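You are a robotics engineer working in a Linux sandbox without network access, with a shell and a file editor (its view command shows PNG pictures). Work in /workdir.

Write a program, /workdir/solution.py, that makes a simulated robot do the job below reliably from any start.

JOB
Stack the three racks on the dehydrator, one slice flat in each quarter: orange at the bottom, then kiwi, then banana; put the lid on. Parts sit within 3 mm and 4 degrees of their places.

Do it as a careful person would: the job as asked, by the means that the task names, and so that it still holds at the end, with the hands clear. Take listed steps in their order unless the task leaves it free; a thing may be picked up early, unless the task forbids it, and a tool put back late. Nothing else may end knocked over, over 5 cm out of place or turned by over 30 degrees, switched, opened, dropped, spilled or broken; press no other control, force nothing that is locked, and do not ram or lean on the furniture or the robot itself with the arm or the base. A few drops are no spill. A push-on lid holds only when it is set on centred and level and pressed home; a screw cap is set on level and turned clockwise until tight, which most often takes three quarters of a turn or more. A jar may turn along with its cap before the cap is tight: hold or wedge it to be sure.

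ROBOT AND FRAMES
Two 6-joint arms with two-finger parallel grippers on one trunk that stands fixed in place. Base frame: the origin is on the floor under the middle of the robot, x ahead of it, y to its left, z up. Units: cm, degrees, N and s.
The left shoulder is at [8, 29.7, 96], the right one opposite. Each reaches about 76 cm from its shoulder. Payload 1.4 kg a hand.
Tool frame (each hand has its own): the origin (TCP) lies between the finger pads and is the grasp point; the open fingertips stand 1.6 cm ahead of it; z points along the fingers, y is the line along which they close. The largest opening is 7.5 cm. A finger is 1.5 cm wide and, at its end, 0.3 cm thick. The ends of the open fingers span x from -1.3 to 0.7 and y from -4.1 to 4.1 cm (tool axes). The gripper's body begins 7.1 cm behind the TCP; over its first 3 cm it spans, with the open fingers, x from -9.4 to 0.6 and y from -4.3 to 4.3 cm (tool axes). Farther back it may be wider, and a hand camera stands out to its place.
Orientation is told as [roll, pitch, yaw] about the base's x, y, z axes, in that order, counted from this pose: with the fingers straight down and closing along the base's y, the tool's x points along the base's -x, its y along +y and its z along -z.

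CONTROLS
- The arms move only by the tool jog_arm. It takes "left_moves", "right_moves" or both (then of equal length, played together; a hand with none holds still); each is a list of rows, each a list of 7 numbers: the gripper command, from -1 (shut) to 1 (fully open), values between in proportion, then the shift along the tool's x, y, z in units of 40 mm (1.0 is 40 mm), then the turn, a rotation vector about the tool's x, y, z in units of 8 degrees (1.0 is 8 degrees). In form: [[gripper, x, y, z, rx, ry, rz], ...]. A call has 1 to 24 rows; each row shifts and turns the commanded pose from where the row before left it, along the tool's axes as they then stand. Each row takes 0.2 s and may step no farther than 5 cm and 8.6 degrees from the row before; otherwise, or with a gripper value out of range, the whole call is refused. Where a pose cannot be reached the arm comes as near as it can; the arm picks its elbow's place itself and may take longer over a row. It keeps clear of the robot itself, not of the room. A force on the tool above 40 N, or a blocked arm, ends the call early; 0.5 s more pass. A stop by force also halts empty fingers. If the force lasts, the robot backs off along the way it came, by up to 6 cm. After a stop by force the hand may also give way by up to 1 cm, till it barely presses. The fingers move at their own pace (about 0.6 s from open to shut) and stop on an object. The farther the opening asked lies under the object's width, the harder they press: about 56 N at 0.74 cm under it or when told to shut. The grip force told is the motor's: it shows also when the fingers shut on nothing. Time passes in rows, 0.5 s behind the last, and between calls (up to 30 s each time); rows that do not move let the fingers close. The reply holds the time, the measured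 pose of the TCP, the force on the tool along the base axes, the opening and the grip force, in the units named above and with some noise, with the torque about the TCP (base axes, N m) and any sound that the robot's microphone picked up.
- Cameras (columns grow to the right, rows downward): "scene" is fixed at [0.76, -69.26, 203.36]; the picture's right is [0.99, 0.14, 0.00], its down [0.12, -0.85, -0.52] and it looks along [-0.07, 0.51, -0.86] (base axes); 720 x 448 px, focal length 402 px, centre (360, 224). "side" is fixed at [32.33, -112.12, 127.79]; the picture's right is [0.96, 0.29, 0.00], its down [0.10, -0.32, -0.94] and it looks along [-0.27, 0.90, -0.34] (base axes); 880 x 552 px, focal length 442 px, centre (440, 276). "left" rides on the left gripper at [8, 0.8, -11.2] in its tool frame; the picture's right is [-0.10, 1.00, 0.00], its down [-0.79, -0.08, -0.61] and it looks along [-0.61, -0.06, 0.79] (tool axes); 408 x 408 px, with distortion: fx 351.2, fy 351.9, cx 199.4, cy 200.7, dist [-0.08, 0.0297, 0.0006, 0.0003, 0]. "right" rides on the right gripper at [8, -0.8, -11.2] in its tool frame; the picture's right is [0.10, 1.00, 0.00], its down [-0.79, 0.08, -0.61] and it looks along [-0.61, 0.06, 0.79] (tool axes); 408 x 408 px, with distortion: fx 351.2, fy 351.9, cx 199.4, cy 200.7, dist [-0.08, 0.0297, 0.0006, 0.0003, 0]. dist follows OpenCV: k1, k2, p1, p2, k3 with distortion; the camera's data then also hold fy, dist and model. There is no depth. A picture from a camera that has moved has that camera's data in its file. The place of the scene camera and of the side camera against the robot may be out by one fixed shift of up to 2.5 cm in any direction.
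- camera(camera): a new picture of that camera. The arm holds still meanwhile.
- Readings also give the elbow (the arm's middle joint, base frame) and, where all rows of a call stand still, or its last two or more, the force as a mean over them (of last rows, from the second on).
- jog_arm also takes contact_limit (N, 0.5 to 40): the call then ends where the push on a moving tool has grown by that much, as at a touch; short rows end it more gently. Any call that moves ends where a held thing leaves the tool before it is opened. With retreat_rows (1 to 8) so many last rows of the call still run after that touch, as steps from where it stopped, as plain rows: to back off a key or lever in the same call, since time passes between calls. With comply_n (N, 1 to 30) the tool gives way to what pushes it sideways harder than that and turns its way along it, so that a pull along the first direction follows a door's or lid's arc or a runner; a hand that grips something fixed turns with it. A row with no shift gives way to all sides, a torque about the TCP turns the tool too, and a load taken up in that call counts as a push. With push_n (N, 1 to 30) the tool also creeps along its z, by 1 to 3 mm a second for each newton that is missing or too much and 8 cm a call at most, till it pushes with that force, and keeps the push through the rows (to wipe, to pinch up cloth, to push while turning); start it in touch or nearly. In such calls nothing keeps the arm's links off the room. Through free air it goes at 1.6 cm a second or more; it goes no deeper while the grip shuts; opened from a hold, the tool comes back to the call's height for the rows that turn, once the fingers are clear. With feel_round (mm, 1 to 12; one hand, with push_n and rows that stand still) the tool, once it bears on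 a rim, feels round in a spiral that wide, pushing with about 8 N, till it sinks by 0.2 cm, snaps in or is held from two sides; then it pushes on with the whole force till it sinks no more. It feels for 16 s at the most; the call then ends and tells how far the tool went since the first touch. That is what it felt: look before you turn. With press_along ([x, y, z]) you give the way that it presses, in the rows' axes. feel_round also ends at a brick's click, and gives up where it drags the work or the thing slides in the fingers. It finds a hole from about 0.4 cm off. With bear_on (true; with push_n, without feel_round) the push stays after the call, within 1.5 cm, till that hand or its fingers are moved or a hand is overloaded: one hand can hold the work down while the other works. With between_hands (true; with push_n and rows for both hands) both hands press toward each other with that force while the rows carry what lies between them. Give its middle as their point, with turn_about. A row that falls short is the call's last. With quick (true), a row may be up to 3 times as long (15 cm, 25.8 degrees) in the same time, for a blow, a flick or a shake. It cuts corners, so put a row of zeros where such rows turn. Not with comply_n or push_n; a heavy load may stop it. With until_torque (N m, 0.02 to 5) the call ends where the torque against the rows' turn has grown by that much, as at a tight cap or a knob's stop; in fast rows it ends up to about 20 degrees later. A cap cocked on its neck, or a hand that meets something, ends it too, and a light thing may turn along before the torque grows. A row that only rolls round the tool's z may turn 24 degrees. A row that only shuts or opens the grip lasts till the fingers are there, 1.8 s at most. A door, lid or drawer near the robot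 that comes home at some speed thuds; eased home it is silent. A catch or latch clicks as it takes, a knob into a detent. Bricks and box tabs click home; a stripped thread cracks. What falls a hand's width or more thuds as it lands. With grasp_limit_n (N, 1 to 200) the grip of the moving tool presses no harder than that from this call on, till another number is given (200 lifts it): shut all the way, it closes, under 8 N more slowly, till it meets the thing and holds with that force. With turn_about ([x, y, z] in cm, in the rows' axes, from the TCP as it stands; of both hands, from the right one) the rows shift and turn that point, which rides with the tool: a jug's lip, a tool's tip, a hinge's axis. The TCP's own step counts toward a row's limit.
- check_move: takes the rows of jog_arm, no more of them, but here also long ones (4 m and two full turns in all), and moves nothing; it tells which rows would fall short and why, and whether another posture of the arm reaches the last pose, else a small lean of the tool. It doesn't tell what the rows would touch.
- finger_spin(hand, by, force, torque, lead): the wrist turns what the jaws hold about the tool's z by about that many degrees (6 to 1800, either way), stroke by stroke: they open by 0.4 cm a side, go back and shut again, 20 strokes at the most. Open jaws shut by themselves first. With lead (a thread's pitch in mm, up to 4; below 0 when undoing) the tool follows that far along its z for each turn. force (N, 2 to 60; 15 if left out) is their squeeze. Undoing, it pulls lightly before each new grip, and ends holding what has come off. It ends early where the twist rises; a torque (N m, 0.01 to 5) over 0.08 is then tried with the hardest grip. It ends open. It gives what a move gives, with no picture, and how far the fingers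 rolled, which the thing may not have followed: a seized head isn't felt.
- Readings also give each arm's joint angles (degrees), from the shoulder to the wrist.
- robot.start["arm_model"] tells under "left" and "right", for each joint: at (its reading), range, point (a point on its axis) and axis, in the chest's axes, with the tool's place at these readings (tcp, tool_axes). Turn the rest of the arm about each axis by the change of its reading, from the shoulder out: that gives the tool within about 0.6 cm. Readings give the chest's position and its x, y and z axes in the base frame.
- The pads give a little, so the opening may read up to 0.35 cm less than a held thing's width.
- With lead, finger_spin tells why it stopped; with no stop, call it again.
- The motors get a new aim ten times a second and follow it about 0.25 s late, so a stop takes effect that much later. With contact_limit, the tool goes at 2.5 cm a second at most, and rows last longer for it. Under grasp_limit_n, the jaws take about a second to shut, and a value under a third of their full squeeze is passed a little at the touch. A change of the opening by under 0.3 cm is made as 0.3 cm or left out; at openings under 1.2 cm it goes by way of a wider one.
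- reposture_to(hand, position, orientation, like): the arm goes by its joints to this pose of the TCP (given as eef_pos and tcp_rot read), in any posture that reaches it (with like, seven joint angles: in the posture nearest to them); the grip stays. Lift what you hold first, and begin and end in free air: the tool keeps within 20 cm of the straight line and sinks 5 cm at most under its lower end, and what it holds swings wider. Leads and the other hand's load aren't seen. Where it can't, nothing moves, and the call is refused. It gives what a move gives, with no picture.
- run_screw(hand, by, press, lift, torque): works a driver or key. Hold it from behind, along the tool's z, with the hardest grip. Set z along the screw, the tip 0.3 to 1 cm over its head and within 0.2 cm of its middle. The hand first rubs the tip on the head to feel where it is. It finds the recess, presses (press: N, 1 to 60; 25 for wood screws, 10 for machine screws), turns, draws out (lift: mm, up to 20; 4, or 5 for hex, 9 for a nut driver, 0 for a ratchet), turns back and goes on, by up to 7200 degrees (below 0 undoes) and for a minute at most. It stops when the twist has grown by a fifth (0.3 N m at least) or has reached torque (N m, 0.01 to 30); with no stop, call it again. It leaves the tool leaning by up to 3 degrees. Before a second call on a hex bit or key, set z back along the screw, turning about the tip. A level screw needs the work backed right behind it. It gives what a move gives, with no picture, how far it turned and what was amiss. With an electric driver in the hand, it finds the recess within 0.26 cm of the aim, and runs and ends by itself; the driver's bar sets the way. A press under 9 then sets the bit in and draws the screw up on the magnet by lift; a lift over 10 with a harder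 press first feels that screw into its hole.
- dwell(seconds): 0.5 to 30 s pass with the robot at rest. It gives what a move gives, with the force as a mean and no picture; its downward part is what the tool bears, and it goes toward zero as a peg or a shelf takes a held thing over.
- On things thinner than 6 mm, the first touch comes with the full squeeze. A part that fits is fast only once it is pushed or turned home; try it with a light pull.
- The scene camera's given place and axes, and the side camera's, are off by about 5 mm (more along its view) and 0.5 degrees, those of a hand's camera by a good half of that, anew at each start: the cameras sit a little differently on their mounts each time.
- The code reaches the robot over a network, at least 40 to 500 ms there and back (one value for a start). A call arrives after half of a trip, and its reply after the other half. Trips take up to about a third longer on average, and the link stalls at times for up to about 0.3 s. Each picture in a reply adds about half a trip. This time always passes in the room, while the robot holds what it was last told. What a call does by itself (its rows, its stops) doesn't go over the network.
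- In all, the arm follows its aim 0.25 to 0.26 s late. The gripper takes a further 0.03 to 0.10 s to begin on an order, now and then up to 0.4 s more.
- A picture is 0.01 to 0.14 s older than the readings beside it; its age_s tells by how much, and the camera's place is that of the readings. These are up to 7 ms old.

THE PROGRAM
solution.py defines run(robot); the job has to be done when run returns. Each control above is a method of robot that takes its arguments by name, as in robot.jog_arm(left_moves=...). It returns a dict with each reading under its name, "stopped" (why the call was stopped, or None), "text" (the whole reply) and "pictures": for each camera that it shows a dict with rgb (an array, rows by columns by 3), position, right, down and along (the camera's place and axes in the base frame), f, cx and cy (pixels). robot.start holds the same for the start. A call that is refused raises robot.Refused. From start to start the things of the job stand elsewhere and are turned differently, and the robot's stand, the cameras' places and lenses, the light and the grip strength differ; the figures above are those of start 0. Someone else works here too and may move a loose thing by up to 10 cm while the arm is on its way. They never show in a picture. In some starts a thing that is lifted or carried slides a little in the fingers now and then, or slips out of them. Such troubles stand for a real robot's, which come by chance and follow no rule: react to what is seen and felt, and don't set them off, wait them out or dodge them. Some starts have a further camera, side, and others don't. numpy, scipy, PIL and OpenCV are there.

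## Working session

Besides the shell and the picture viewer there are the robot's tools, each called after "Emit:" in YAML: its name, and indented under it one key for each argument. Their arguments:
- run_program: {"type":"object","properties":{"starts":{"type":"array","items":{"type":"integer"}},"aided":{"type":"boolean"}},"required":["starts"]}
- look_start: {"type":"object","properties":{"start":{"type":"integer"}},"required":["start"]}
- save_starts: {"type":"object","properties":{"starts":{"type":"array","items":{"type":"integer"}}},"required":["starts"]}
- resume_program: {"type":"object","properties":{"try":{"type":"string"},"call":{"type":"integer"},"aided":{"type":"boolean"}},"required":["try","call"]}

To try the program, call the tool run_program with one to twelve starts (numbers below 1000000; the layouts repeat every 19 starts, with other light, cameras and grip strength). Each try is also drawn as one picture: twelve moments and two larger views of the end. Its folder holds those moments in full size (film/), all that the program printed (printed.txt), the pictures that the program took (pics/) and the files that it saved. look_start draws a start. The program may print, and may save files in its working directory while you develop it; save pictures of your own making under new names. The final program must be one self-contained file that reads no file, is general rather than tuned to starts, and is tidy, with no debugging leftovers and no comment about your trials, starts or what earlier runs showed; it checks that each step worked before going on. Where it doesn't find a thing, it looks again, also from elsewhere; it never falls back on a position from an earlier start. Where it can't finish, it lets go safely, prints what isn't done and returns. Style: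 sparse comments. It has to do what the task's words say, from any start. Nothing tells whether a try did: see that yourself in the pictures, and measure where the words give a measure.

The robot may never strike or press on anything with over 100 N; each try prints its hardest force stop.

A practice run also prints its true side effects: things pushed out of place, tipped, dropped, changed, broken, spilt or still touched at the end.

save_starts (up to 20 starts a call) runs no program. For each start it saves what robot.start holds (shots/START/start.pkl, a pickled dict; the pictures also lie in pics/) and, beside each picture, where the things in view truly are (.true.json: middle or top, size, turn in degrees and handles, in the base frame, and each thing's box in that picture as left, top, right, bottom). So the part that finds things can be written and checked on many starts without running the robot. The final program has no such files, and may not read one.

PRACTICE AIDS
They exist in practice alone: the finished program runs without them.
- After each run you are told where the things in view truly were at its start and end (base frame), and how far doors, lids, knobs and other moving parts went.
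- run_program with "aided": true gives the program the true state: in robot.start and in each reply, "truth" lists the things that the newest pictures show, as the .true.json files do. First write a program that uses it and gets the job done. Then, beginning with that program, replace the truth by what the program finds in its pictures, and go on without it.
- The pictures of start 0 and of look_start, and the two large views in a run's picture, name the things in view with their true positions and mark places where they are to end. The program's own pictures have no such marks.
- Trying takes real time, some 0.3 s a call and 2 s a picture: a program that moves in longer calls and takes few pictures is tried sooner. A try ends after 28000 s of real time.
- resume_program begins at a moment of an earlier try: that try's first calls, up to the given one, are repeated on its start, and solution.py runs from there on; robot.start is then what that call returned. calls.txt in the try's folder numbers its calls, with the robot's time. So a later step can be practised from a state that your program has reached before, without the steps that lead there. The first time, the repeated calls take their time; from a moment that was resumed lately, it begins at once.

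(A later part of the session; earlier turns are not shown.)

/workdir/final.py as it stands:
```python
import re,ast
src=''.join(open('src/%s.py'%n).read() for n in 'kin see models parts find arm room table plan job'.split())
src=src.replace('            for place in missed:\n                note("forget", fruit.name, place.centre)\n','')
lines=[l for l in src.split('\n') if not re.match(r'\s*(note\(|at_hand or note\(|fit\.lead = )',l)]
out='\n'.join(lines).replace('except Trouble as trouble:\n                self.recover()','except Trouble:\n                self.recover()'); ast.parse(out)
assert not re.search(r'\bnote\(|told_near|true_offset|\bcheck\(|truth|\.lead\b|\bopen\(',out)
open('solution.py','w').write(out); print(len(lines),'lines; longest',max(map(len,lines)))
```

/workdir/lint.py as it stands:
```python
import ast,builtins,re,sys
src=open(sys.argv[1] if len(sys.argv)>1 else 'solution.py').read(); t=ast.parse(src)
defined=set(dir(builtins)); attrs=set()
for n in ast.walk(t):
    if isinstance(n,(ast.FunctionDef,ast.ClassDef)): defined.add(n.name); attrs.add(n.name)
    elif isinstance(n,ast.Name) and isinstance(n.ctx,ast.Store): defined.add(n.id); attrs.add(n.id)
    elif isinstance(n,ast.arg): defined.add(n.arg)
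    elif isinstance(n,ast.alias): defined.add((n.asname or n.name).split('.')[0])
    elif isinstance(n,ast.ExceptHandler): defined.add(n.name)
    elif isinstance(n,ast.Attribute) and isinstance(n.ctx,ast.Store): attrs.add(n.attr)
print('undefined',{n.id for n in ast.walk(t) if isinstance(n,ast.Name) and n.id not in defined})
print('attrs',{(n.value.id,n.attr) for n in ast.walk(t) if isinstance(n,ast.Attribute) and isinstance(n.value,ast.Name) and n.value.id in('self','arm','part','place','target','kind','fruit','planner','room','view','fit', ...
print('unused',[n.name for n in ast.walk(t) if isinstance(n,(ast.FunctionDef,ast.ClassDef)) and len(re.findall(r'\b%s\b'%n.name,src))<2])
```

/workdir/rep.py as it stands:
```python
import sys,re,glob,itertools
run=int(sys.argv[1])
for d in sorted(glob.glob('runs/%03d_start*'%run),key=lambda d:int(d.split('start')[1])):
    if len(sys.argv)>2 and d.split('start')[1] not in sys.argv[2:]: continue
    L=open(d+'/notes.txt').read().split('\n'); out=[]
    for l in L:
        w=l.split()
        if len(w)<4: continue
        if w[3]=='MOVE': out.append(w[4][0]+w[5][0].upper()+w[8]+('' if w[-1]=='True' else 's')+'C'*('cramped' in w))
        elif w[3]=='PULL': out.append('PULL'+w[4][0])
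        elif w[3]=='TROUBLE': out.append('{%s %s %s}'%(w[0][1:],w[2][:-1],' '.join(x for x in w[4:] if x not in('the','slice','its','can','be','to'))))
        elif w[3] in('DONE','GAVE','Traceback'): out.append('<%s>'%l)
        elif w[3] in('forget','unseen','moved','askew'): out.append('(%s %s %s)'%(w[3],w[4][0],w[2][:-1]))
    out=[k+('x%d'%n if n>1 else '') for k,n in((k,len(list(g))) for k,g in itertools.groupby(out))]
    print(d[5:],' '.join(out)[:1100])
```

Emit:
run_program:
  starts: [221,222,224,225,226,227,228,229,230,231,234,235]
  aided: true

```text
start 221: the program ran to its end; ended at 1621 s after 795 calls; force stops 0; side effects: none; picture: runs/043_start221/film.png
truly, at the start (base frame, cm): dehydrator base middle [56.8, 2.7, 78.2], turned -93.0 degrees; drying rack middle [55.1, 24.4, 76.0], turned -89.0 degrees; orange slice middle [57.9, -15.3, 75.0], turned 89.0 degrees; orange slice middle [57.8, -22.7, 75.0], turned 139.0 degrees; orange slice middle [57.6, -30.1, 75.0], turned -171.0 degrees; orange slice middle [57.5, -37.5, 75.0], turned -121.0 degrees; drying rack middle [77.0, 26.1, 76.0], turned -97.0 degrees; kiwi slice middle [50.9, -15.1, 75.0], turned 89.0 degrees; kiwi slice middle [50.8, -22.5, 75.0], turned 139.0 degrees; kiwi slice middle [50.6, -29.9, 75.0], turned -171.0 degrees; kiwi slice middle [50.5, -37.3, 75.0], turned -121.0 degrees; drying rack middle [56.1, 48.6, 76.0], turned 91.0 degrees; banana slice middle [42.7, -17.5, 75.1], turned -107.0 degrees; banana slice middle [42.6, -23.7, 75.1], turned 151.0 degrees; banana slice middle [44.6, -29.8, 75.1], turned -171.0 degrees; banana slice middle [44.5, -37.2, 75.1], turned -121.0 degrees
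truly, at the end (base frame, cm): dehydrator base middle [53.9, 2.3, 78.2], turned -93.0 degrees; drying rack middle [53.8, 2.2, 83.8], turned -93.0 degrees; orange slice middle [58.4, 6.4, 82.7], turned 107.0 degrees; orange slice middle [49.7, 6.7, 82.7], turned 156.0 degrees; orange slice middle [49.2, -2.0, 82.7], turned 177.0 degrees; orange slice middle [58.1, -2.4, 82.7], turned -14.0 degrees; drying rack middle [53.7, 2.1, 90.4], turned -93.0 degrees; kiwi slice middle [58.3, 6.4, 86.0], turned -170.0 degrees; kiwi slice middle [57.9, -2.5, 86.0], turned -179.0 degrees; kiwi slice middle [49.3, -1.9, 86.0], turned 177.0 degrees; kiwi slice middle [49.8, 6.7, 86.0], turned -59.0 degrees; drying rack middle [53.8, 2.2, 87.1], turned -3.0 degrees; banana slice middle [58.3, 6.2, 89.4], turned -51.0 degrees; banana slice middle [57.7, -2.6, 89.4], turned 177.0 degrees; banana slice middle [49.0, -2.0, 89.4], turned -174.0 degrees; banana slice middle [49.5, 6.6, 89.4], turned -113.0 degrees

start 222: the program ran to its end; ended at 940 s after 494 calls; force stops 0; side effects: none; picture: runs/043_start222/film.png
truly, at the start (base frame, cm): dehydrator base middle [40.8, 37.3, 78.2], turned -99.0 degrees; drying rack middle [41.0, 58.1, 76.0], turned -92.0 degrees; orange slice middle [46.7, 19.7, 75.0], turned 85.0 degrees; orange slice middle [46.1, 12.3, 75.0], turned 135.0 degrees; orange slice middle [45.4, 4.9, 75.0], turned -175.0 degrees; orange slice middle [46.2, -3.6, 75.0], turned -155.0 degrees; drying rack middle [63.2, 63.6, 76.0], turned -99.0 degrees; kiwi slice middle [39.7, 20.3, 75.0], turned 85.0 degrees; kiwi slice middle [39.1, 12.9, 75.0], turned 135.0 degrees; kiwi slice middle [38.5, 5.6, 75.0], turned -175.0 degrees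; kiwi slice middle [37.8, -1.8, 75.0], turned -125.0 degrees; drying rack middle [43.6, 78.7, 76.0], turned -94.0 degrees; banana slice middle [33.8, 20.8, 75.1], turned 85.0 degrees; banana slice middle [33.1, 13.4, 75.1], turned 135.0 degrees; banana slice middle [32.5, 6.1, 75.1], turned -175.0 degrees; banana slice middle [31.9, -1.3, 75.1], turned -125.0 degrees
truly, at the end (base frame, cm): dehydrator base middle [40.8, 37.3, 78.2], turned -99.0 degrees; drying rack middle [40.8, 37.3, 83.8], turned -100.0 degrees; orange slice middle [37.2, 42.4, 82.7], turned 85.0 degrees; orange slice middle [35.7, 33.7, 82.7], turned -160.0 degrees; orange slice middle [46.0, 40.7, 82.7], turned -110.0 degrees; orange slice middle [44.4, 32.2, 82.7], turned 169.0 degrees; drying rack middle [40.9, 37.3, 87.1], turned -100.0 degrees; kiwi slice middle [35.8, 33.7, 86.0], turned 155.0 degrees; kiwi slice middle [44.5, 32.2, 86.0], turned 116.0 degrees; kiwi slice middle [37.3, 42.4, 86.0], turned -114.0 degrees; kiwi slice middle [45.9, 41.0, 86.0], turned -41.0 degrees; drying rack middle [40.9, 37.3, 90.4], turned -100.0 degrees; banana slice middle [45.9, 40.9, 89.4], turned 110.0 degrees; banana slice middle [44.4, 32.3, 89.4], turned 165.0 degrees; banana slice middle [35.8, 33.6, 89.4], turned -129.0 degrees; banana slice middle [37.2, 42.4, 89.4], turned -60.0 degrees

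start 224: the program ran to its end; ended at 1055 s after 575 calls; force stops 0; side effects: none; picture: runs/043_start224/film.png
truly, at the start (base frame, cm): dehydrator base middle [52.0, 30.3, 78.2], turned -96.0 degrees; drying rack middle [50.4, 51.8, 76.0], turned -96.0 degrees; orange slice middle [55.0, 12.2, 75.0], turned 89.0 degrees; orange slice middle [54.9, 4.8, 75.0], turned 139.0 degrees; orange slice middle [54.8, -2.6, 75.0], turned -171.0 degrees; orange slice middle [54.7, -10.0, 75.0], turned -121.0 degrees; drying rack middle [71.6, 53.1, 76.0], turned -99.0 degrees; kiwi slice middle [48.0, 12.3, 75.0], turned 89.0 degrees; kiwi slice middle [47.9, 4.9, 75.0], turned 139.0 degrees; kiwi slice middle [47.8, -2.5, 75.0], turned -171.0 degrees; kiwi slice middle [47.7, -9.9, 75.0], turned -121.0 degrees; drying rack middle [50.4, 72.3, 76.0], turned -90.0 degrees; banana slice middle [40.7, 11.2, 75.1], turned 47.0 degrees; banana slice middle [41.9, 5.0, 75.1], turned 139.0 degrees; banana slice middle [41.8, -2.4, 75.1], turned -171.0 degrees; banana slice middle [41.7, -9.8, 75.1], turned -121.0 degrees
truly, at the end (base frame, cm): dehydrator base middle [52.0, 30.3, 78.2], turned -96.0 degrees; drying rack middle [52.1, 30.4, 83.8], turned -96.0 degrees; orange slice middle [48.3, 35.1, 82.7], turned -172.0 degrees; orange slice middle [56.9, 34.2, 82.7], turned -104.0 degrees; orange slice middle [55.9, 25.5, 82.7], turned -125.0 degrees; drying rack middle [52.0, 30.4, 90.4], turned -96.0 degrees; kiwi slice middle [47.2, 26.3, 86.0], turned 111.0 degrees; kiwi slice middle [56.9, 34.2, 86.0], turned -157.0 degrees; kiwi slice middle [48.1, 35.1, 86.0], turned -128.0 degrees; kiwi slice middle [55.9, 25.4, 86.0], turned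 -119.0 degrees; drying rack middle [52.1, 30.3, 87.1], turned -96.0 degrees; banana slice middle [47.1, 26.4, 89.4], turned 50.0 degrees; banana slice middle [48.1, 35.2, 89.4], turned 177.0 degrees; banana slice middle [56.8, 34.3, 89.4], turned -128.0 degrees; banana slice middle [55.8, 25.5, 89.4], turned -78.0 degrees; dehydrator lid middle [51.9, 30.3, 93.6], turned -96.0 degrees

start 225: the program ran to its end; ended at 869 s after 528 calls; force stops 0; side effects: none; picture: runs/043_start225/film.png
truly, at the start (base frame, cm): dehydrator base middle [49.5, 29.9, 78.2], turned 88.0 degrees; drying rack middle [47.9, 50.4, 76.0], turned -90.0 degrees; orange slice middle [56.0, 14.1, 75.0], turned 92.0 degrees; orange slice middle [56.2, 6.8, 75.0], turned 142.0 degrees; orange slice middle [56.4, -0.6, 75.0], turned -168.0 degrees; orange slice middle [56.7, -8.0, 75.0], turned -118.0 degrees; drying rack middle [69.6, 56.5, 76.0], turned -86.0 degrees; kiwi slice middle [49.0, 13.9, 75.0], turned 92.0 degrees; kiwi slice middle [49.2, 6.5, 75.0], turned 142.0 degrees; kiwi slice middle [49.4, -0.9, 75.0], turned -168.0 degrees; kiwi slice middle [49.7, -8.3, 75.0], turned -118.0 degrees; drying rack middle [48.3, 75.8, 76.0], turned -87.0 degrees; banana slice middle [40.9, 12.5, 75.1], turned -148.0 degrees; banana slice middle [43.2, 6.3, 75.1], turned 142.0 degrees; banana slice middle [43.4, -1.1, 75.1], turned -168.0 degrees; banana slice middle [43.4, -6.2, 75.1], turned 176.0 degrees
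truly, at the end (base frame, cm): dehydrator base middle [49.5, 29.9, 78.2], turned 88.0 degrees; drying rack middle [49.5, 29.9, 83.8], turned -92.0 degrees; orange slice middle [45.3, 34.4, 82.7], turned -166.0 degrees; orange slice middle [45.0, 25.7, 82.7], turned 143.0 degrees; orange slice middle [53.7, 25.5, 82.7], turned 173.0 degrees; orange slice middle [54.0, 34.0, 82.7], turned -24.0 degrees; drying rack middle [49.5, 29.8, 90.4], turned -92.0 degrees; kiwi slice middle [45.0, 25.6, 86.0], turned 159.0 degrees; kiwi slice middle [53.7, 25.3, 86.0], turned 123.0 degrees; kiwi slice middle [54.0, 34.0, 86.0], turned -86.0 degrees; kiwi slice middle [45.2, 34.3, 86.0], turned -61.0 degrees; drying rack middle [49.6, 29.9, 87.1], turned -92.0 degrees; banana slice middle [44.9, 25.7, 89.4], turned -155.0 degrees; banana slice middle [45.2, 34.5, 89.4], turned 179.0 degrees; banana slice middle [54.0, 34.1, 89.4], turned -126.0 degrees; banana slice middle [53.7, 25.3, 89.4], turned -153.0 degrees

start 226: the program ran to its end; ended at 1260 s after 632 calls; force stops 0; side effects: none; picture: runs/043_start226/film.png
truly, at the start (base frame, cm): dehydrator base middle [53.8, 21.7, 78.2], turned -106.0 degrees; drying rack middle [53.9, 42.9, 76.0], turned -101.0 degrees; orange slice middle [57.9, 4.8, 75.0], turned 81.0 degrees; orange slice middle [56.7, -2.5, 75.0], turned 131.0 degrees; orange slice middle [55.5, -9.8, 75.0], turned -179.0 degrees; orange slice middle [54.4, -17.1, 75.0], turned -129.0 degrees; drying rack middle [77.8, 41.2, 76.0], turned -92.0 degrees; kiwi slice middle [51.0, 5.9, 75.0], turned 81.0 degrees; kiwi slice middle [49.8, -1.4, 75.0], turned 131.0 degrees; kiwi slice middle [48.6, -8.7, 75.0], turned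 -179.0 degrees; kiwi slice middle [47.5, -16.0, 75.0], turned -129.0 degrees; drying rack middle [64.1, 73.0, 76.0], turned -47.0 degrees; banana slice middle [45.0, 6.9, 75.1], turned 81.0 degrees; banana slice middle [41.5, -1.5, 75.1], turned 93.0 degrees; banana slice middle [42.0, -9.5, 75.1], turned 158.0 degrees; banana slice middle [39.6, -16.5, 75.1], turned -108.0 degrees
truly, at the end (base frame, cm): dehydrator base middle [53.8, 21.7, 78.2], turned -106.0 degrees; drying rack middle [53.8, 21.6, 83.8], turned -106.0 degrees; orange slice middle [48.4, 18.7, 82.7], turned 63.0 degrees; orange slice middle [56.7, 16.2, 82.7], turned 107.0 degrees; orange slice middle [59.2, 24.6, 82.7], turned -92.0 degrees; orange slice middle [50.9, 27.2, 82.7], turned -131.0 degrees; drying rack middle [53.8, 21.6, 90.4], turned -106.0 degrees; kiwi slice middle [48.3, 18.8, 86.0], turned 83.0 degrees; kiwi slice middle [56.8, 16.2, 86.0], turned 143.0 degrees; kiwi slice middle [50.9, 27.1, 86.0], turned -147.0 degrees; kiwi slice middle [59.1, 24.5, 86.0], turned -52.0 degrees; drying rack middle [53.8, 21.6, 87.1], turned -107.0 degrees; banana slice middle [48.3, 18.7, 89.4], turned 104.0 degrees; banana slice middle [50.8, 26.9, 89.4], turned 100.0 degrees; banana slice middle [56.8, 16.2, 89.4], turned -180.0 degrees; banana slice middle [59.3, 24.6, 89.4], turned -63.0 degrees

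start 227: the program ran to its end; ended at 1111 s after 607 calls; force stops 0; side effects: none; picture: runs/043_start227/film.png
truly, at the start (base frame, cm): dehydrator base middle [53.6, 16.9, 78.2], turned -93.0 degrees; drying rack middle [52.0, 42.2, 76.0], turned -86.0 degrees; orange slice middle [58.5, 1.6, 75.0], turned 87.0 degrees; orange slice middle [58.1, -5.7, 75.0], turned 137.0 degrees; orange slice middle [57.6, -13.1, 75.0], turned -173.0 degrees; orange slice middle [57.2, -20.5, 75.0], turned -123.0 degrees; drying rack middle [73.9, 40.2, 76.0], turned 175.0 degrees; kiwi slice middle [51.5, 2.1, 75.0], turned 87.0 degrees; kiwi slice middle [51.1, -5.3, 75.0], turned 137.0 degrees; kiwi slice middle [50.6, -12.7, 75.0], turned -173.0 degrees; kiwi slice middle [50.2, -20.1, 75.0], turned -123.0 degrees; drying rack middle [52.4, 64.5, 76.0], turned 176.0 degrees; banana slice middle [45.5, 2.4, 75.1], turned 87.0 degrees; banana slice middle [45.1, -5.0, 75.1], turned 137.0 degrees; banana slice middle [44.7, -12.4, 75.1], turned -173.0 degrees; banana slice middle [44.2, -19.7, 75.1], turned -123.0 degrees
truly, at the end (base frame, cm): dehydrator base middle [53.6, 16.9, 78.2], turned -93.0 degrees; drying rack middle [53.7, 16.9, 83.8], turned 177.0 degrees; orange slice middle [57.8, 12.3, 82.7], turned 47.0 degrees; orange slice middle [58.3, 21.0, 82.7], turned -142.0 degrees; orange slice middle [49.1, 12.8, 82.7], turned 157.0 degrees; orange slice middle [49.5, 21.5, 82.7], turned -128.0 degrees; drying rack middle [53.5, 16.9, 90.4], turned 177.0 degrees; kiwi slice middle [58.2, 21.1, 86.0], turned 94.0 degrees; kiwi slice middle [48.9, 12.7, 86.0], turned 151.0 degrees; kiwi slice middle [57.7, 12.4, 86.0], turned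 -166.0 degrees; kiwi slice middle [49.4, 21.5, 86.0], turned -104.0 degrees; drying rack middle [53.6, 16.9, 87.1], turned 87.0 degrees; banana slice middle [49.3, 21.6, 89.4], turned 125.0 degrees; banana slice middle [49.0, 12.9, 89.4], turned 154.0 degrees; banana slice middle [58.3, 21.0, 89.4], turned -121.0 degrees; banana slice middle [57.7, 12.4, 89.4], turned -91.0 degrees

start 228: the program ran to its end; ended at 1118 s after 618 calls; force stops 0; side effects: none; picture: runs/043_start228/film.png
truly, at the start (base frame, cm): dehydrator base middle [49.5, 28.6, 78.2], turned 95.0 degrees; drying rack middle [44.2, 48.3, 76.0], turned -81.0 degrees; orange slice middle [55.4, 11.0, 75.0], turned 97.0 degrees; orange slice middle [56.3, 3.7, 75.0], turned 147.0 degrees; orange slice middle [57.2, -3.7, 75.0], turned -163.0 degrees; orange slice middle [69.5, -11.7, 74.5], turned -106.0 degrees; drying rack middle [65.8, 59.0, 76.0], turned -84.0 degrees; kiwi slice middle [48.4, 10.2, 75.0], turned 97.0 degrees; kiwi slice middle [49.3, 2.8, 75.0], turned 147.0 degrees; kiwi slice middle [50.2, -4.5, 75.0], turned -163.0 degrees; kiwi slice middle [51.2, -11.9, 75.0], turned -113.0 degrees; drying rack middle [40.6, 77.7, 76.0], turned -77.0 degrees; banana slice middle [40.7, 6.4, 75.1], turned 14.0 degrees; banana slice middle [41.4, 0.5, 75.1], turned 44.0 degrees; banana slice middle [44.3, -5.3, 75.1], turned -163.0 degrees; banana slice middle [45.2, -12.6, 75.1], turned -113.0 degrees
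truly, at the end (base frame, cm): dehydrator base middle [49.5, 28.6, 78.2], turned 95.0 degrees; drying rack middle [49.6, 28.6, 83.8], turned -175.0 degrees; orange slice middle [54.2, 24.6, 82.7], turned 6.0 degrees; orange slice middle [45.5, 23.9, 82.7], turned 151.0 degrees; orange slice middle [53.5, 33.3, 82.7], turned -84.0 degrees; orange slice middle [44.7, 32.5, 82.7], turned -40.0 degrees; drying rack middle [49.5, 28.7, 90.4], turned -85.0 degrees; kiwi slice middle [53.5, 33.3, 86.0], turned -174.0 degrees; kiwi slice middle [44.8, 32.6, 86.0], turned -164.0 degrees; kiwi slice middle [45.5, 23.8, 86.0], turned -129.0 degrees; kiwi slice middle [54.3, 24.6, 86.0], turned -104.0 degrees; drying rack middle [49.6, 28.6, 87.1], turned -175.0 degrees; banana slice middle [44.7, 32.7, 89.4], turned 9.0 degrees; banana slice middle [45.5, 23.9, 89.4], turned 23.0 degrees; banana slice middle [54.3, 24.6, 89.4], turned -125.0 degrees; banana slice middle [53.5, 33.3, 89.4], turned -64.0 degrees

start 229: the program ran to its end; ended at 1089 s after 591 calls; force stops 0; side effects: none; picture: runs/043_start229/film.png
truly, at the start (base frame, cm): dehydrator base middle [50.6, 27.7, 78.2], turned -89.0 degrees; drying rack middle [48.6, 51.5, 76.0], turned -94.0 degrees; orange slice middle [56.1, 9.2, 75.0], turned 87.0 degrees; orange slice middle [55.8, 1.8, 75.0], turned 137.0 degrees; orange slice middle [55.4, -5.6, 75.0], turned -173.0 degrees; orange slice middle [55.0, -13.0, 75.0], turned -123.0 degrees; drying rack middle [72.8, 58.5, 76.0], turned -177.0 degrees; kiwi slice middle [49.1, 9.6, 75.0], turned 87.0 degrees; kiwi slice middle [48.8, 2.2, 75.0], turned 137.0 degrees; kiwi slice middle [48.4, -5.2, 75.0], turned -173.0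 degrees; kiwi slice middle [48.0, -12.6, 75.0], turned -123.0 degrees; drying rack middle [49.1, 74.2, 76.0], turned -15.0 degrees; banana slice middle [43.2, 9.9, 75.1], turned 87.0 degrees; banana slice middle [42.8, 2.5, 75.1], turned 137.0 degrees; banana slice middle [42.4, -4.9, 75.1], turned -173.0 degrees; banana slice middle [42.0, -12.3, 75.1], turned -123.0 degrees
truly, at the end (base frame, cm): dehydrator base middle [57.0, 27.1, 78.2], turned -87.0 degrees; drying rack middle [57.1, 27.2, 83.8], turned -177.0 degrees; orange slice middle [53.0, 22.7, 82.7], turned 140.0 degrees; orange slice middle [61.3, 31.8, 82.7], turned -87.0 degrees; orange slice middle [61.5, 23.2, 82.7], turned -108.0 degrees; drying rack middle [57.1, 27.2, 90.4], turned -177.0 degrees; kiwi slice middle [52.6, 31.4, 86.0], turned 135.0 degrees; kiwi slice middle [52.9, 22.6, 86.0], turned 161.0 degrees; kiwi slice middle [61.6, 23.1, 86.0], turned -140.0 degrees; kiwi slice middle [61.1, 31.6, 86.0], turned -41.0 degrees; drying rack middle [57.1, 27.1, 87.1], turned -87.0 degrees; banana slice middle [61.3, 31.7, 89.4], turned 121.0 degrees; banana slice middle [53.0, 22.6, 89.4], turned 170.0 degrees; banana slice middle [52.5, 31.3, 89.4], turned -130.0 degrees; banana slice middle [61.7, 23.0, 89.4], turned -81.0 degrees; dehydrator lid middle [57.0, 27.2, 93.6], turned 93.0 degrees

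start 230: the program ran to its end; ended at 853 s after 520 calls; force stops 0; side effects: none; picture: runs/043_start230/film.png
truly, at the start (base frame, cm): dehydrator base middle [38.4, 40.6, 78.2], turned -48.0 degrees; drying rack middle [21.3, 57.2, 76.0], turned -62.0 degrees; orange slice middle [50.5, 27.2, 75.0], turned 122.0 degrees; orange slice middle [54.4, 20.9, 75.0], turned 172.0 degrees; orange slice middle [58.3, 14.6, 75.0], turned -138.0 degrees; orange slice middle [62.1, 8.3, 75.0], turned -88.0 degrees; drying rack middle [40.4, 68.1, 76.0], turned 39.0 degrees; kiwi slice middle [44.6, 23.5, 75.0], turned 122.0 degrees; kiwi slice middle [48.4, 17.2, 75.0], turned 172.0 degrees; kiwi slice middle [52.3, 10.9, 75.0], turned -138.0 degrees; kiwi slice middle [56.2, 4.6, 75.0], turned -88.0 degrees; drying rack middle [10.2, 79.5, 76.0], turned 106.0 degrees; banana slice middle [39.4, 20.4, 75.1], turned 122.0 degrees; banana slice middle [43.3, 14.1, 75.1], turned 172.0 degrees; banana slice middle [47.2, 7.8, 75.1], turned -138.0 degrees; banana slice middle [51.1, 1.5, 75.1], turned -88.0 degrees
truly, at the end (base frame, cm): dehydrator base middle [38.4, 40.6, 78.2], turned -48.0 degrees; drying rack middle [38.4, 40.6, 87.1], turned -138.0 degrees; orange slice middle [38.1, 34.3, 82.7], turned -166.0 degrees; orange slice middle [38.8, 46.9, 82.7], turned -45.0 degrees; orange slice middle [44.6, 40.2, 82.7], turned -72.0 degrees; drying rack middle [38.4, 40.6, 90.4], turned -49.0 degrees; kiwi slice middle [32.3, 41.0, 86.0], turned 133.0 degrees; kiwi slice middle [38.1, 34.5, 86.0], turned -157.0 degrees; kiwi slice middle [38.8, 46.8, 86.0], turned -37.0 degrees; kiwi slice middle [44.7, 40.2, 86.0], turned -56.0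 degrees; drying rack middle [38.5, 40.6, 83.8], turned 42.0 degrees; banana slice middle [44.6, 40.2, 89.4], turned 173.0 degrees; banana slice middle [38.8, 46.8, 89.4], turned -142.0 degrees; banana slice middle [32.1, 41.0, 89.4], turned -86.0 degrees; banana slice middle [38.1, 34.4, 89.4], turned -52.0 degrees; dehydrator lid middle [38.4, 40.6, 93.6], turned -138.0 degrees

start 231: the program ran to its end; ended at 1341 s after 745 calls; force stops 0; side effects: none; picture: runs/043_start231/film.png
truly, at the start (base frame, cm): dehydrator base middle [55.7, 9.7, 78.2], turned 179.0 degrees; drying rack middle [48.6, 34.1, 76.0], turned -99.0 degrees; orange slice middle [56.1, -8.2, 75.0], turned 90.0 degrees; orange slice middle [56.1, -15.6, 75.0], turned 140.0 degrees; orange slice middle [56.1, -23.0, 75.0], turned -170.0 degrees; orange slice middle [56.1, -30.4, 75.0], turned -120.0 degrees; drying rack middle [72.0, 34.9, 76.0], turned 167.0 degrees; kiwi slice middle [49.1, -8.2, 75.0], turned 90.0 degrees; kiwi slice middle [49.1, -15.6, 75.0], turned 140.0 degrees; kiwi slice middle [49.1, -23.0, 75.0], turned -170.0 degrees; kiwi slice middle [49.1, -30.4, 75.0], turned -120.0 degrees; drying rack middle [53.5, 60.7, 76.0], turned 144.0 degrees; banana slice middle [43.1, -8.2, 75.1], turned 90.0 degrees; banana slice middle [43.1, -15.6, 75.1], turned 140.0 degrees; banana slice middle [43.1, -23.0, 75.1], turned -170.0 degrees; banana slice middle [41.0, -31.9, 75.1], turned 151.0 degrees
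truly, at the end (base frame, cm): dehydrator base middle [55.7, 9.7, 78.2], turned 179.0 degrees; drying rack middle [55.7, 9.7, 87.1], turned 178.0 degrees; orange slice middle [60.1, 5.3, 82.7], turned 23.0 degrees; orange slice middle [51.1, 5.3, 82.7], turned 110.0 degrees; orange slice middle [60.2, 13.9, 82.7], turned -82.0 degrees; orange slice middle [51.4, 14.1, 82.7], turned -6.0 degrees; drying rack middle [55.7, 9.7, 90.4], turned 179.0 degrees; kiwi slice middle [51.4, 14.2, 86.0], turned 149.0 degrees; kiwi slice middle [59.9, 5.2, 86.0], turned 164.0 degrees; kiwi slice middle [51.1, 5.3, 86.0], turned -137.0 degrees; kiwi slice middle [60.3, 13.9, 86.0], turned -88.0 degrees; drying rack middle [55.7, 9.6, 83.8], turned 89.0 degrees; banana slice middle [51.6, 14.1, 89.4], turned 129.0 degrees; banana slice middle [60.3, 14.0, 89.4], turned -167.0 degrees; banana slice middle [59.9, 5.3, 89.4], turned -133.0 degrees; banana slice middle [51.2, 5.4, 89.4], turned -78.0 degrees

start 234: the program ran to its end; ended at 1410 s after 764 calls; force stops 0; side effects: none; picture: runs/043_start234/film.png
truly, at the start (base frame, cm): dehydrator base middle [53.6, 19.1, 78.2], turned -82.0 degrees; drying rack middle [47.8, 40.6, 76.0], turned -86.0 degrees; orange slice middle [57.2, 1.5, 75.0], turned 92.0 degrees; orange slice middle [57.5, -5.9, 75.0], turned 142.0 degrees; orange slice middle [57.7, -13.3, 75.0], turned -168.0 degrees; orange slice middle [58.0, -20.7, 75.0], turned -118.0 degrees; drying rack middle [72.1, 43.9, 76.0], turned 17.0 degrees; kiwi slice middle [50.2, 1.2, 75.0], turned 92.0 degrees; kiwi slice middle [50.5, -6.2, 75.0], turned 142.0 degrees; kiwi slice middle [50.7, -13.6, 75.0], turned -168.0 degrees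; kiwi slice middle [51.0, -21.0, 75.0], turned -118.0 degrees; drying rack middle [46.9, 62.8, 76.0], turned -101.0 degrees; banana slice middle [44.2, 1.0, 75.1], turned 92.0 degrees; banana slice middle [44.5, -6.4, 75.1], turned 142.0 degrees; banana slice middle [44.7, -13.8, 75.1], turned -168.0 degrees; banana slice middle [45.0, -21.2, 75.1], turned -118.0 degrees
truly, at the end (base frame, cm): dehydrator base middle [58.3, 21.2, 78.2], turned -79.0 degrees; drying rack middle [58.3, 21.2, 87.1], turned -78.0 degrees; orange slice middle [54.8, 16.1, 82.7], turned 113.0 degrees; orange slice middle [61.6, 26.4, 82.7], turned -141.0 degrees; orange slice middle [53.1, 24.6, 82.7], turned -71.0 degrees; orange slice middle [63.5, 17.8, 82.7], turned 9.0 degrees; drying rack middle [58.3, 21.2, 90.4], turned 12.0 degrees; kiwi slice middle [53.3, 24.6, 86.0], turned 143.0 degrees; kiwi slice middle [54.8, 16.1, 86.0], turned 179.0 degrees; kiwi slice middle [63.5, 17.9, 86.0], turned -141.0 degrees; kiwi slice middle [61.8, 26.4, 86.0], turned -71.0 degrees; drying rack middle [58.3, 21.2, 83.8], turned -168.0 degrees; banana slice middle [53.2, 24.7, 89.4], turned 139.0 degrees; banana slice middle [54.9, 16.1, 89.4], turned 174.0 degrees; banana slice middle [61.7, 26.5, 89.4], turned -113.0 degrees; banana slice middle [63.5, 17.9, 89.4], turned -111.0 degrees

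start 235: the program ran to its end; ended at 898 s after 539 calls; force stops 0; side effects: none; picture: runs/043_start235/film.png
truly, at the start (base frame, cm): dehydrator base middle [55.0, 19.4, 78.2], turned -98.0 degrees; drying rack middle [53.1, 42.4, 76.0], turned -23.0 degrees; orange slice middle [56.0, 3.2, 75.0], turned 79.0 degrees; orange slice middle [54.5, -4.1, 75.0], turned 129.0 degrees; orange slice middle [53.1, -11.4, 75.0], turned 179.0 degrees; orange slice middle [60.8, -21.7, 74.5], turned -1.0 degrees; drying rack middle [76.8, 43.3, 76.0], turned -98.0 degrees; kiwi slice middle [49.1, 4.5, 75.0], turned 79.0 degrees; kiwi slice middle [47.7, -2.8, 75.0], turned 129.0 degrees; kiwi slice middle [46.2, -10.0, 75.0], turned 179.0 degrees; kiwi slice middle [44.8, -17.3, 75.0], turned -131.0 degrees; drying rack middle [59.4, 64.4, 76.0], turned -97.0 degrees; banana slice middle [43.0, 7.5, 75.1], turned 60.0 degrees; banana slice middle [41.6, 0.6, 75.1], turned -97.0 degrees; banana slice middle [40.4, -8.9, 75.1], turned 179.0 degrees; banana slice middle [38.9, -16.1, 75.1], turned -131.0 degrees
truly, at the end (base frame, cm): dehydrator base middle [55.0, 19.4, 78.2], turned -98.0 degrees; drying rack middle [55.1, 19.3, 83.8], turned -98.0 degrees; orange slice middle [50.2, 15.6, 82.7], turned 130.0 degrees; orange slice middle [58.8, 14.5, 82.7], turned 165.0 degrees; orange slice middle [51.3, 24.3, 82.7], turned 70.0 degrees; drying rack middle [55.0, 19.5, 90.4], turned -98.0 degrees; kiwi slice middle [51.3, 24.4, 86.0], turned 90.0 degrees; kiwi slice middle [60.1, 23.2, 86.0], turned 170.0 degrees; kiwi slice middle [50.0, 15.7, 86.0], turned -160.0 degrees; kiwi slice middle [58.8, 14.3, 86.0], turned -119.0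 degrees; drying rack middle [55.0, 19.4, 87.1], turned -98.0 degrees; banana slice middle [58.6, 14.5, 89.4], turned 2.0 degrees; banana slice middle [51.2, 24.5, 89.4], turned -65.0 degrees; banana slice middle [50.1, 15.7, 89.4], turned -147.0 degrees; banana slice middle [59.9, 23.2, 89.4], turned -89.0 degrees; dehydrator lid middle [55.0, 19.5, 93.6], turned -98.0 degrees
```

```bash
cd /workdir; python3 rep.py 043 | sed -E 's/ [rokbl][LR][0-9]+s?C?(x[0-9])?//g' | cut -c1-420; python3 fin.py 043 | sed -E 's/ ([okb])([0-9.]+)\/([0-9.]+)/ \2/g; s/,t0//g'; python3 final.py && python3 lint.py && cp solution.py final_B.py && rm -rf src_043 && cp -r src src_043; diff final_A.py final_B.py | grep -c '^[<>]'
```

```text
043_start221 PULLb PULLr PULLl {658 p137 lid lies elsewhere} PULLl (moved l p144) (moved l p150) {730 p152 lid did not go down} (moved l p158) {753 p158 lid lies elsewhere} <[793 1612 p165] DONE>
043_start222 {153 p44 hand cannot get at orange} (moved r p54) {206 p54 rack lies elsewhere} PULLr <[493 937 p114] DONE>
043_start224 PULLr PULLl <[574 1050 p123] DONE>
043_start225 (unseen o p45) PULLr PULLl <[527 865 p123] DONE>
043_start226 {100 p33 rack does not show} PULLr PULLr PULLl <[631 1255 p128] DONE>
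043_start227 PULLr <[606 1106 p127] DONE>
043_start228 PULLr PULLl {558 p121 hand cannot get at lid} {562 p123 hand cannot get at lid} {566 p125 hand cannot get at lid} <[617 1113 p136] DONE>
043_start229 (moved d p1) PULLr PULLl <[590 1084 p122] DONE>
043_start230 <[519 850 p113] DONE>
043_start231 {547 p111 hand cannot get at banana} {569 p113 banana slipped out} {705 p135 left arm was stopped on way} (askew l p136) (askew l p138) <[744 1334 p142] DONE>
043_start234 (moved d p1) {102 p33 rack does not show} {162 p43 rack does not show} {262 p58 rack does not show} PULLr PULLl <[763 1404 p157] DONE>
043_start235 (forget b p46) PULLr <[538 893 p114] DONE>
221 R83.8(1,-1,0d) 0.6 1.1 0.6 1.6 | R87.1(1,-1,0d) 1.2 1.1 1.1 1.8 | R90.4(2,-2,0d) 0.4 1.7 1.1 1.2
222 R83.8(0,0,-1d) 0.5 0.5 2.0 0.5 | R87.1(-0,1,-1d) 0.5 0.5 0.5 1.6 | R90.4(-0,1,-1d) 0.9 0.9 1.5 1.5
224 R83.8(-1,1,0d) 0.9 1.5 1.0 1.3 | R87.1(-0,1,0d) 1.3 0.1 1.0 1.3 | R90.4(-1,-0,0d) 1.3 0.1 0.1 1.3
225 R83.8(0,0,0d) 0.4 0.4 1.3 1.3 | R87.1(0,-1,0d) 1.0 1.4 1.8 2.2 | R90.4(-1,-0,0d) 1.4 1.9 0.8 0.4
226 R83.8(1,0,0d) 1.0 1.0 0.2 2.1 | R87.1(1,0,-1d) 1.1 1.2 0.3 1.7 | R90.4(1,0,0d) 1.3 1.2 0.2 0.8
227 R83.8(-0,1,0d) 0.4 0.4 0.4 0.6 | R87.1(0,0,0d) 0.6 1.1 1.1 0.6 | R90.4(0,-1,0d) 1.1 1.8 2.0 1.2
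228 R83.8(-0,-1,0d) 1.5 1.3 0.9 1.8 | R87.1(-0,-1,0d) 0.9 0.6 1.3 0.5 | R90.4(1,-0,0d) 0.6 0.6 1.3 1.5
229 R83.8(-1,1,0d) 1.2 1.1 0.6 2.5 | R87.1(0,1,0d) 1.9 1.2 1.8 1.8 | R90.4(-1,1,0d) 1.2 0.4 0.4 0.6
230 R83.8(1,1,0d) 0.8 1.4 1.2 1.1 | R87.1(0,0,0d) 1.1 0.9 0.8 1.4 | R90.4(0,0,-1d) 0.4 0.4 1.3 1.3
231 R83.8(-0,1,0d) 1.8 1.4 0.4 0.4 | R87.1(0,0,-1d) 0.8 0.4 1.9 0.7 | R90.4(0,0,0d) 2.1 1.4 1.2 0.4
234 R83.8(0,0,1d) 1.6 0.7 0.3 0.3 | R87.1(0,0,1d) 2.0 1.6 0.7 1.3 | R90.4(0,0,1d) 1.6 1.0 1.1 0.7
235 R83.8(1,1,0d) 0.9 0.5 1.5 0.9 | R87.1(0,0,0d) 0.6 1.7 0.6 1.7 | R90.4(-1,-0,0d) 1.4 0.9 0.9 0.5
2271 lines; longest 138
undefined set()
attrs {('kind', 'astype')}
unused []
33
```

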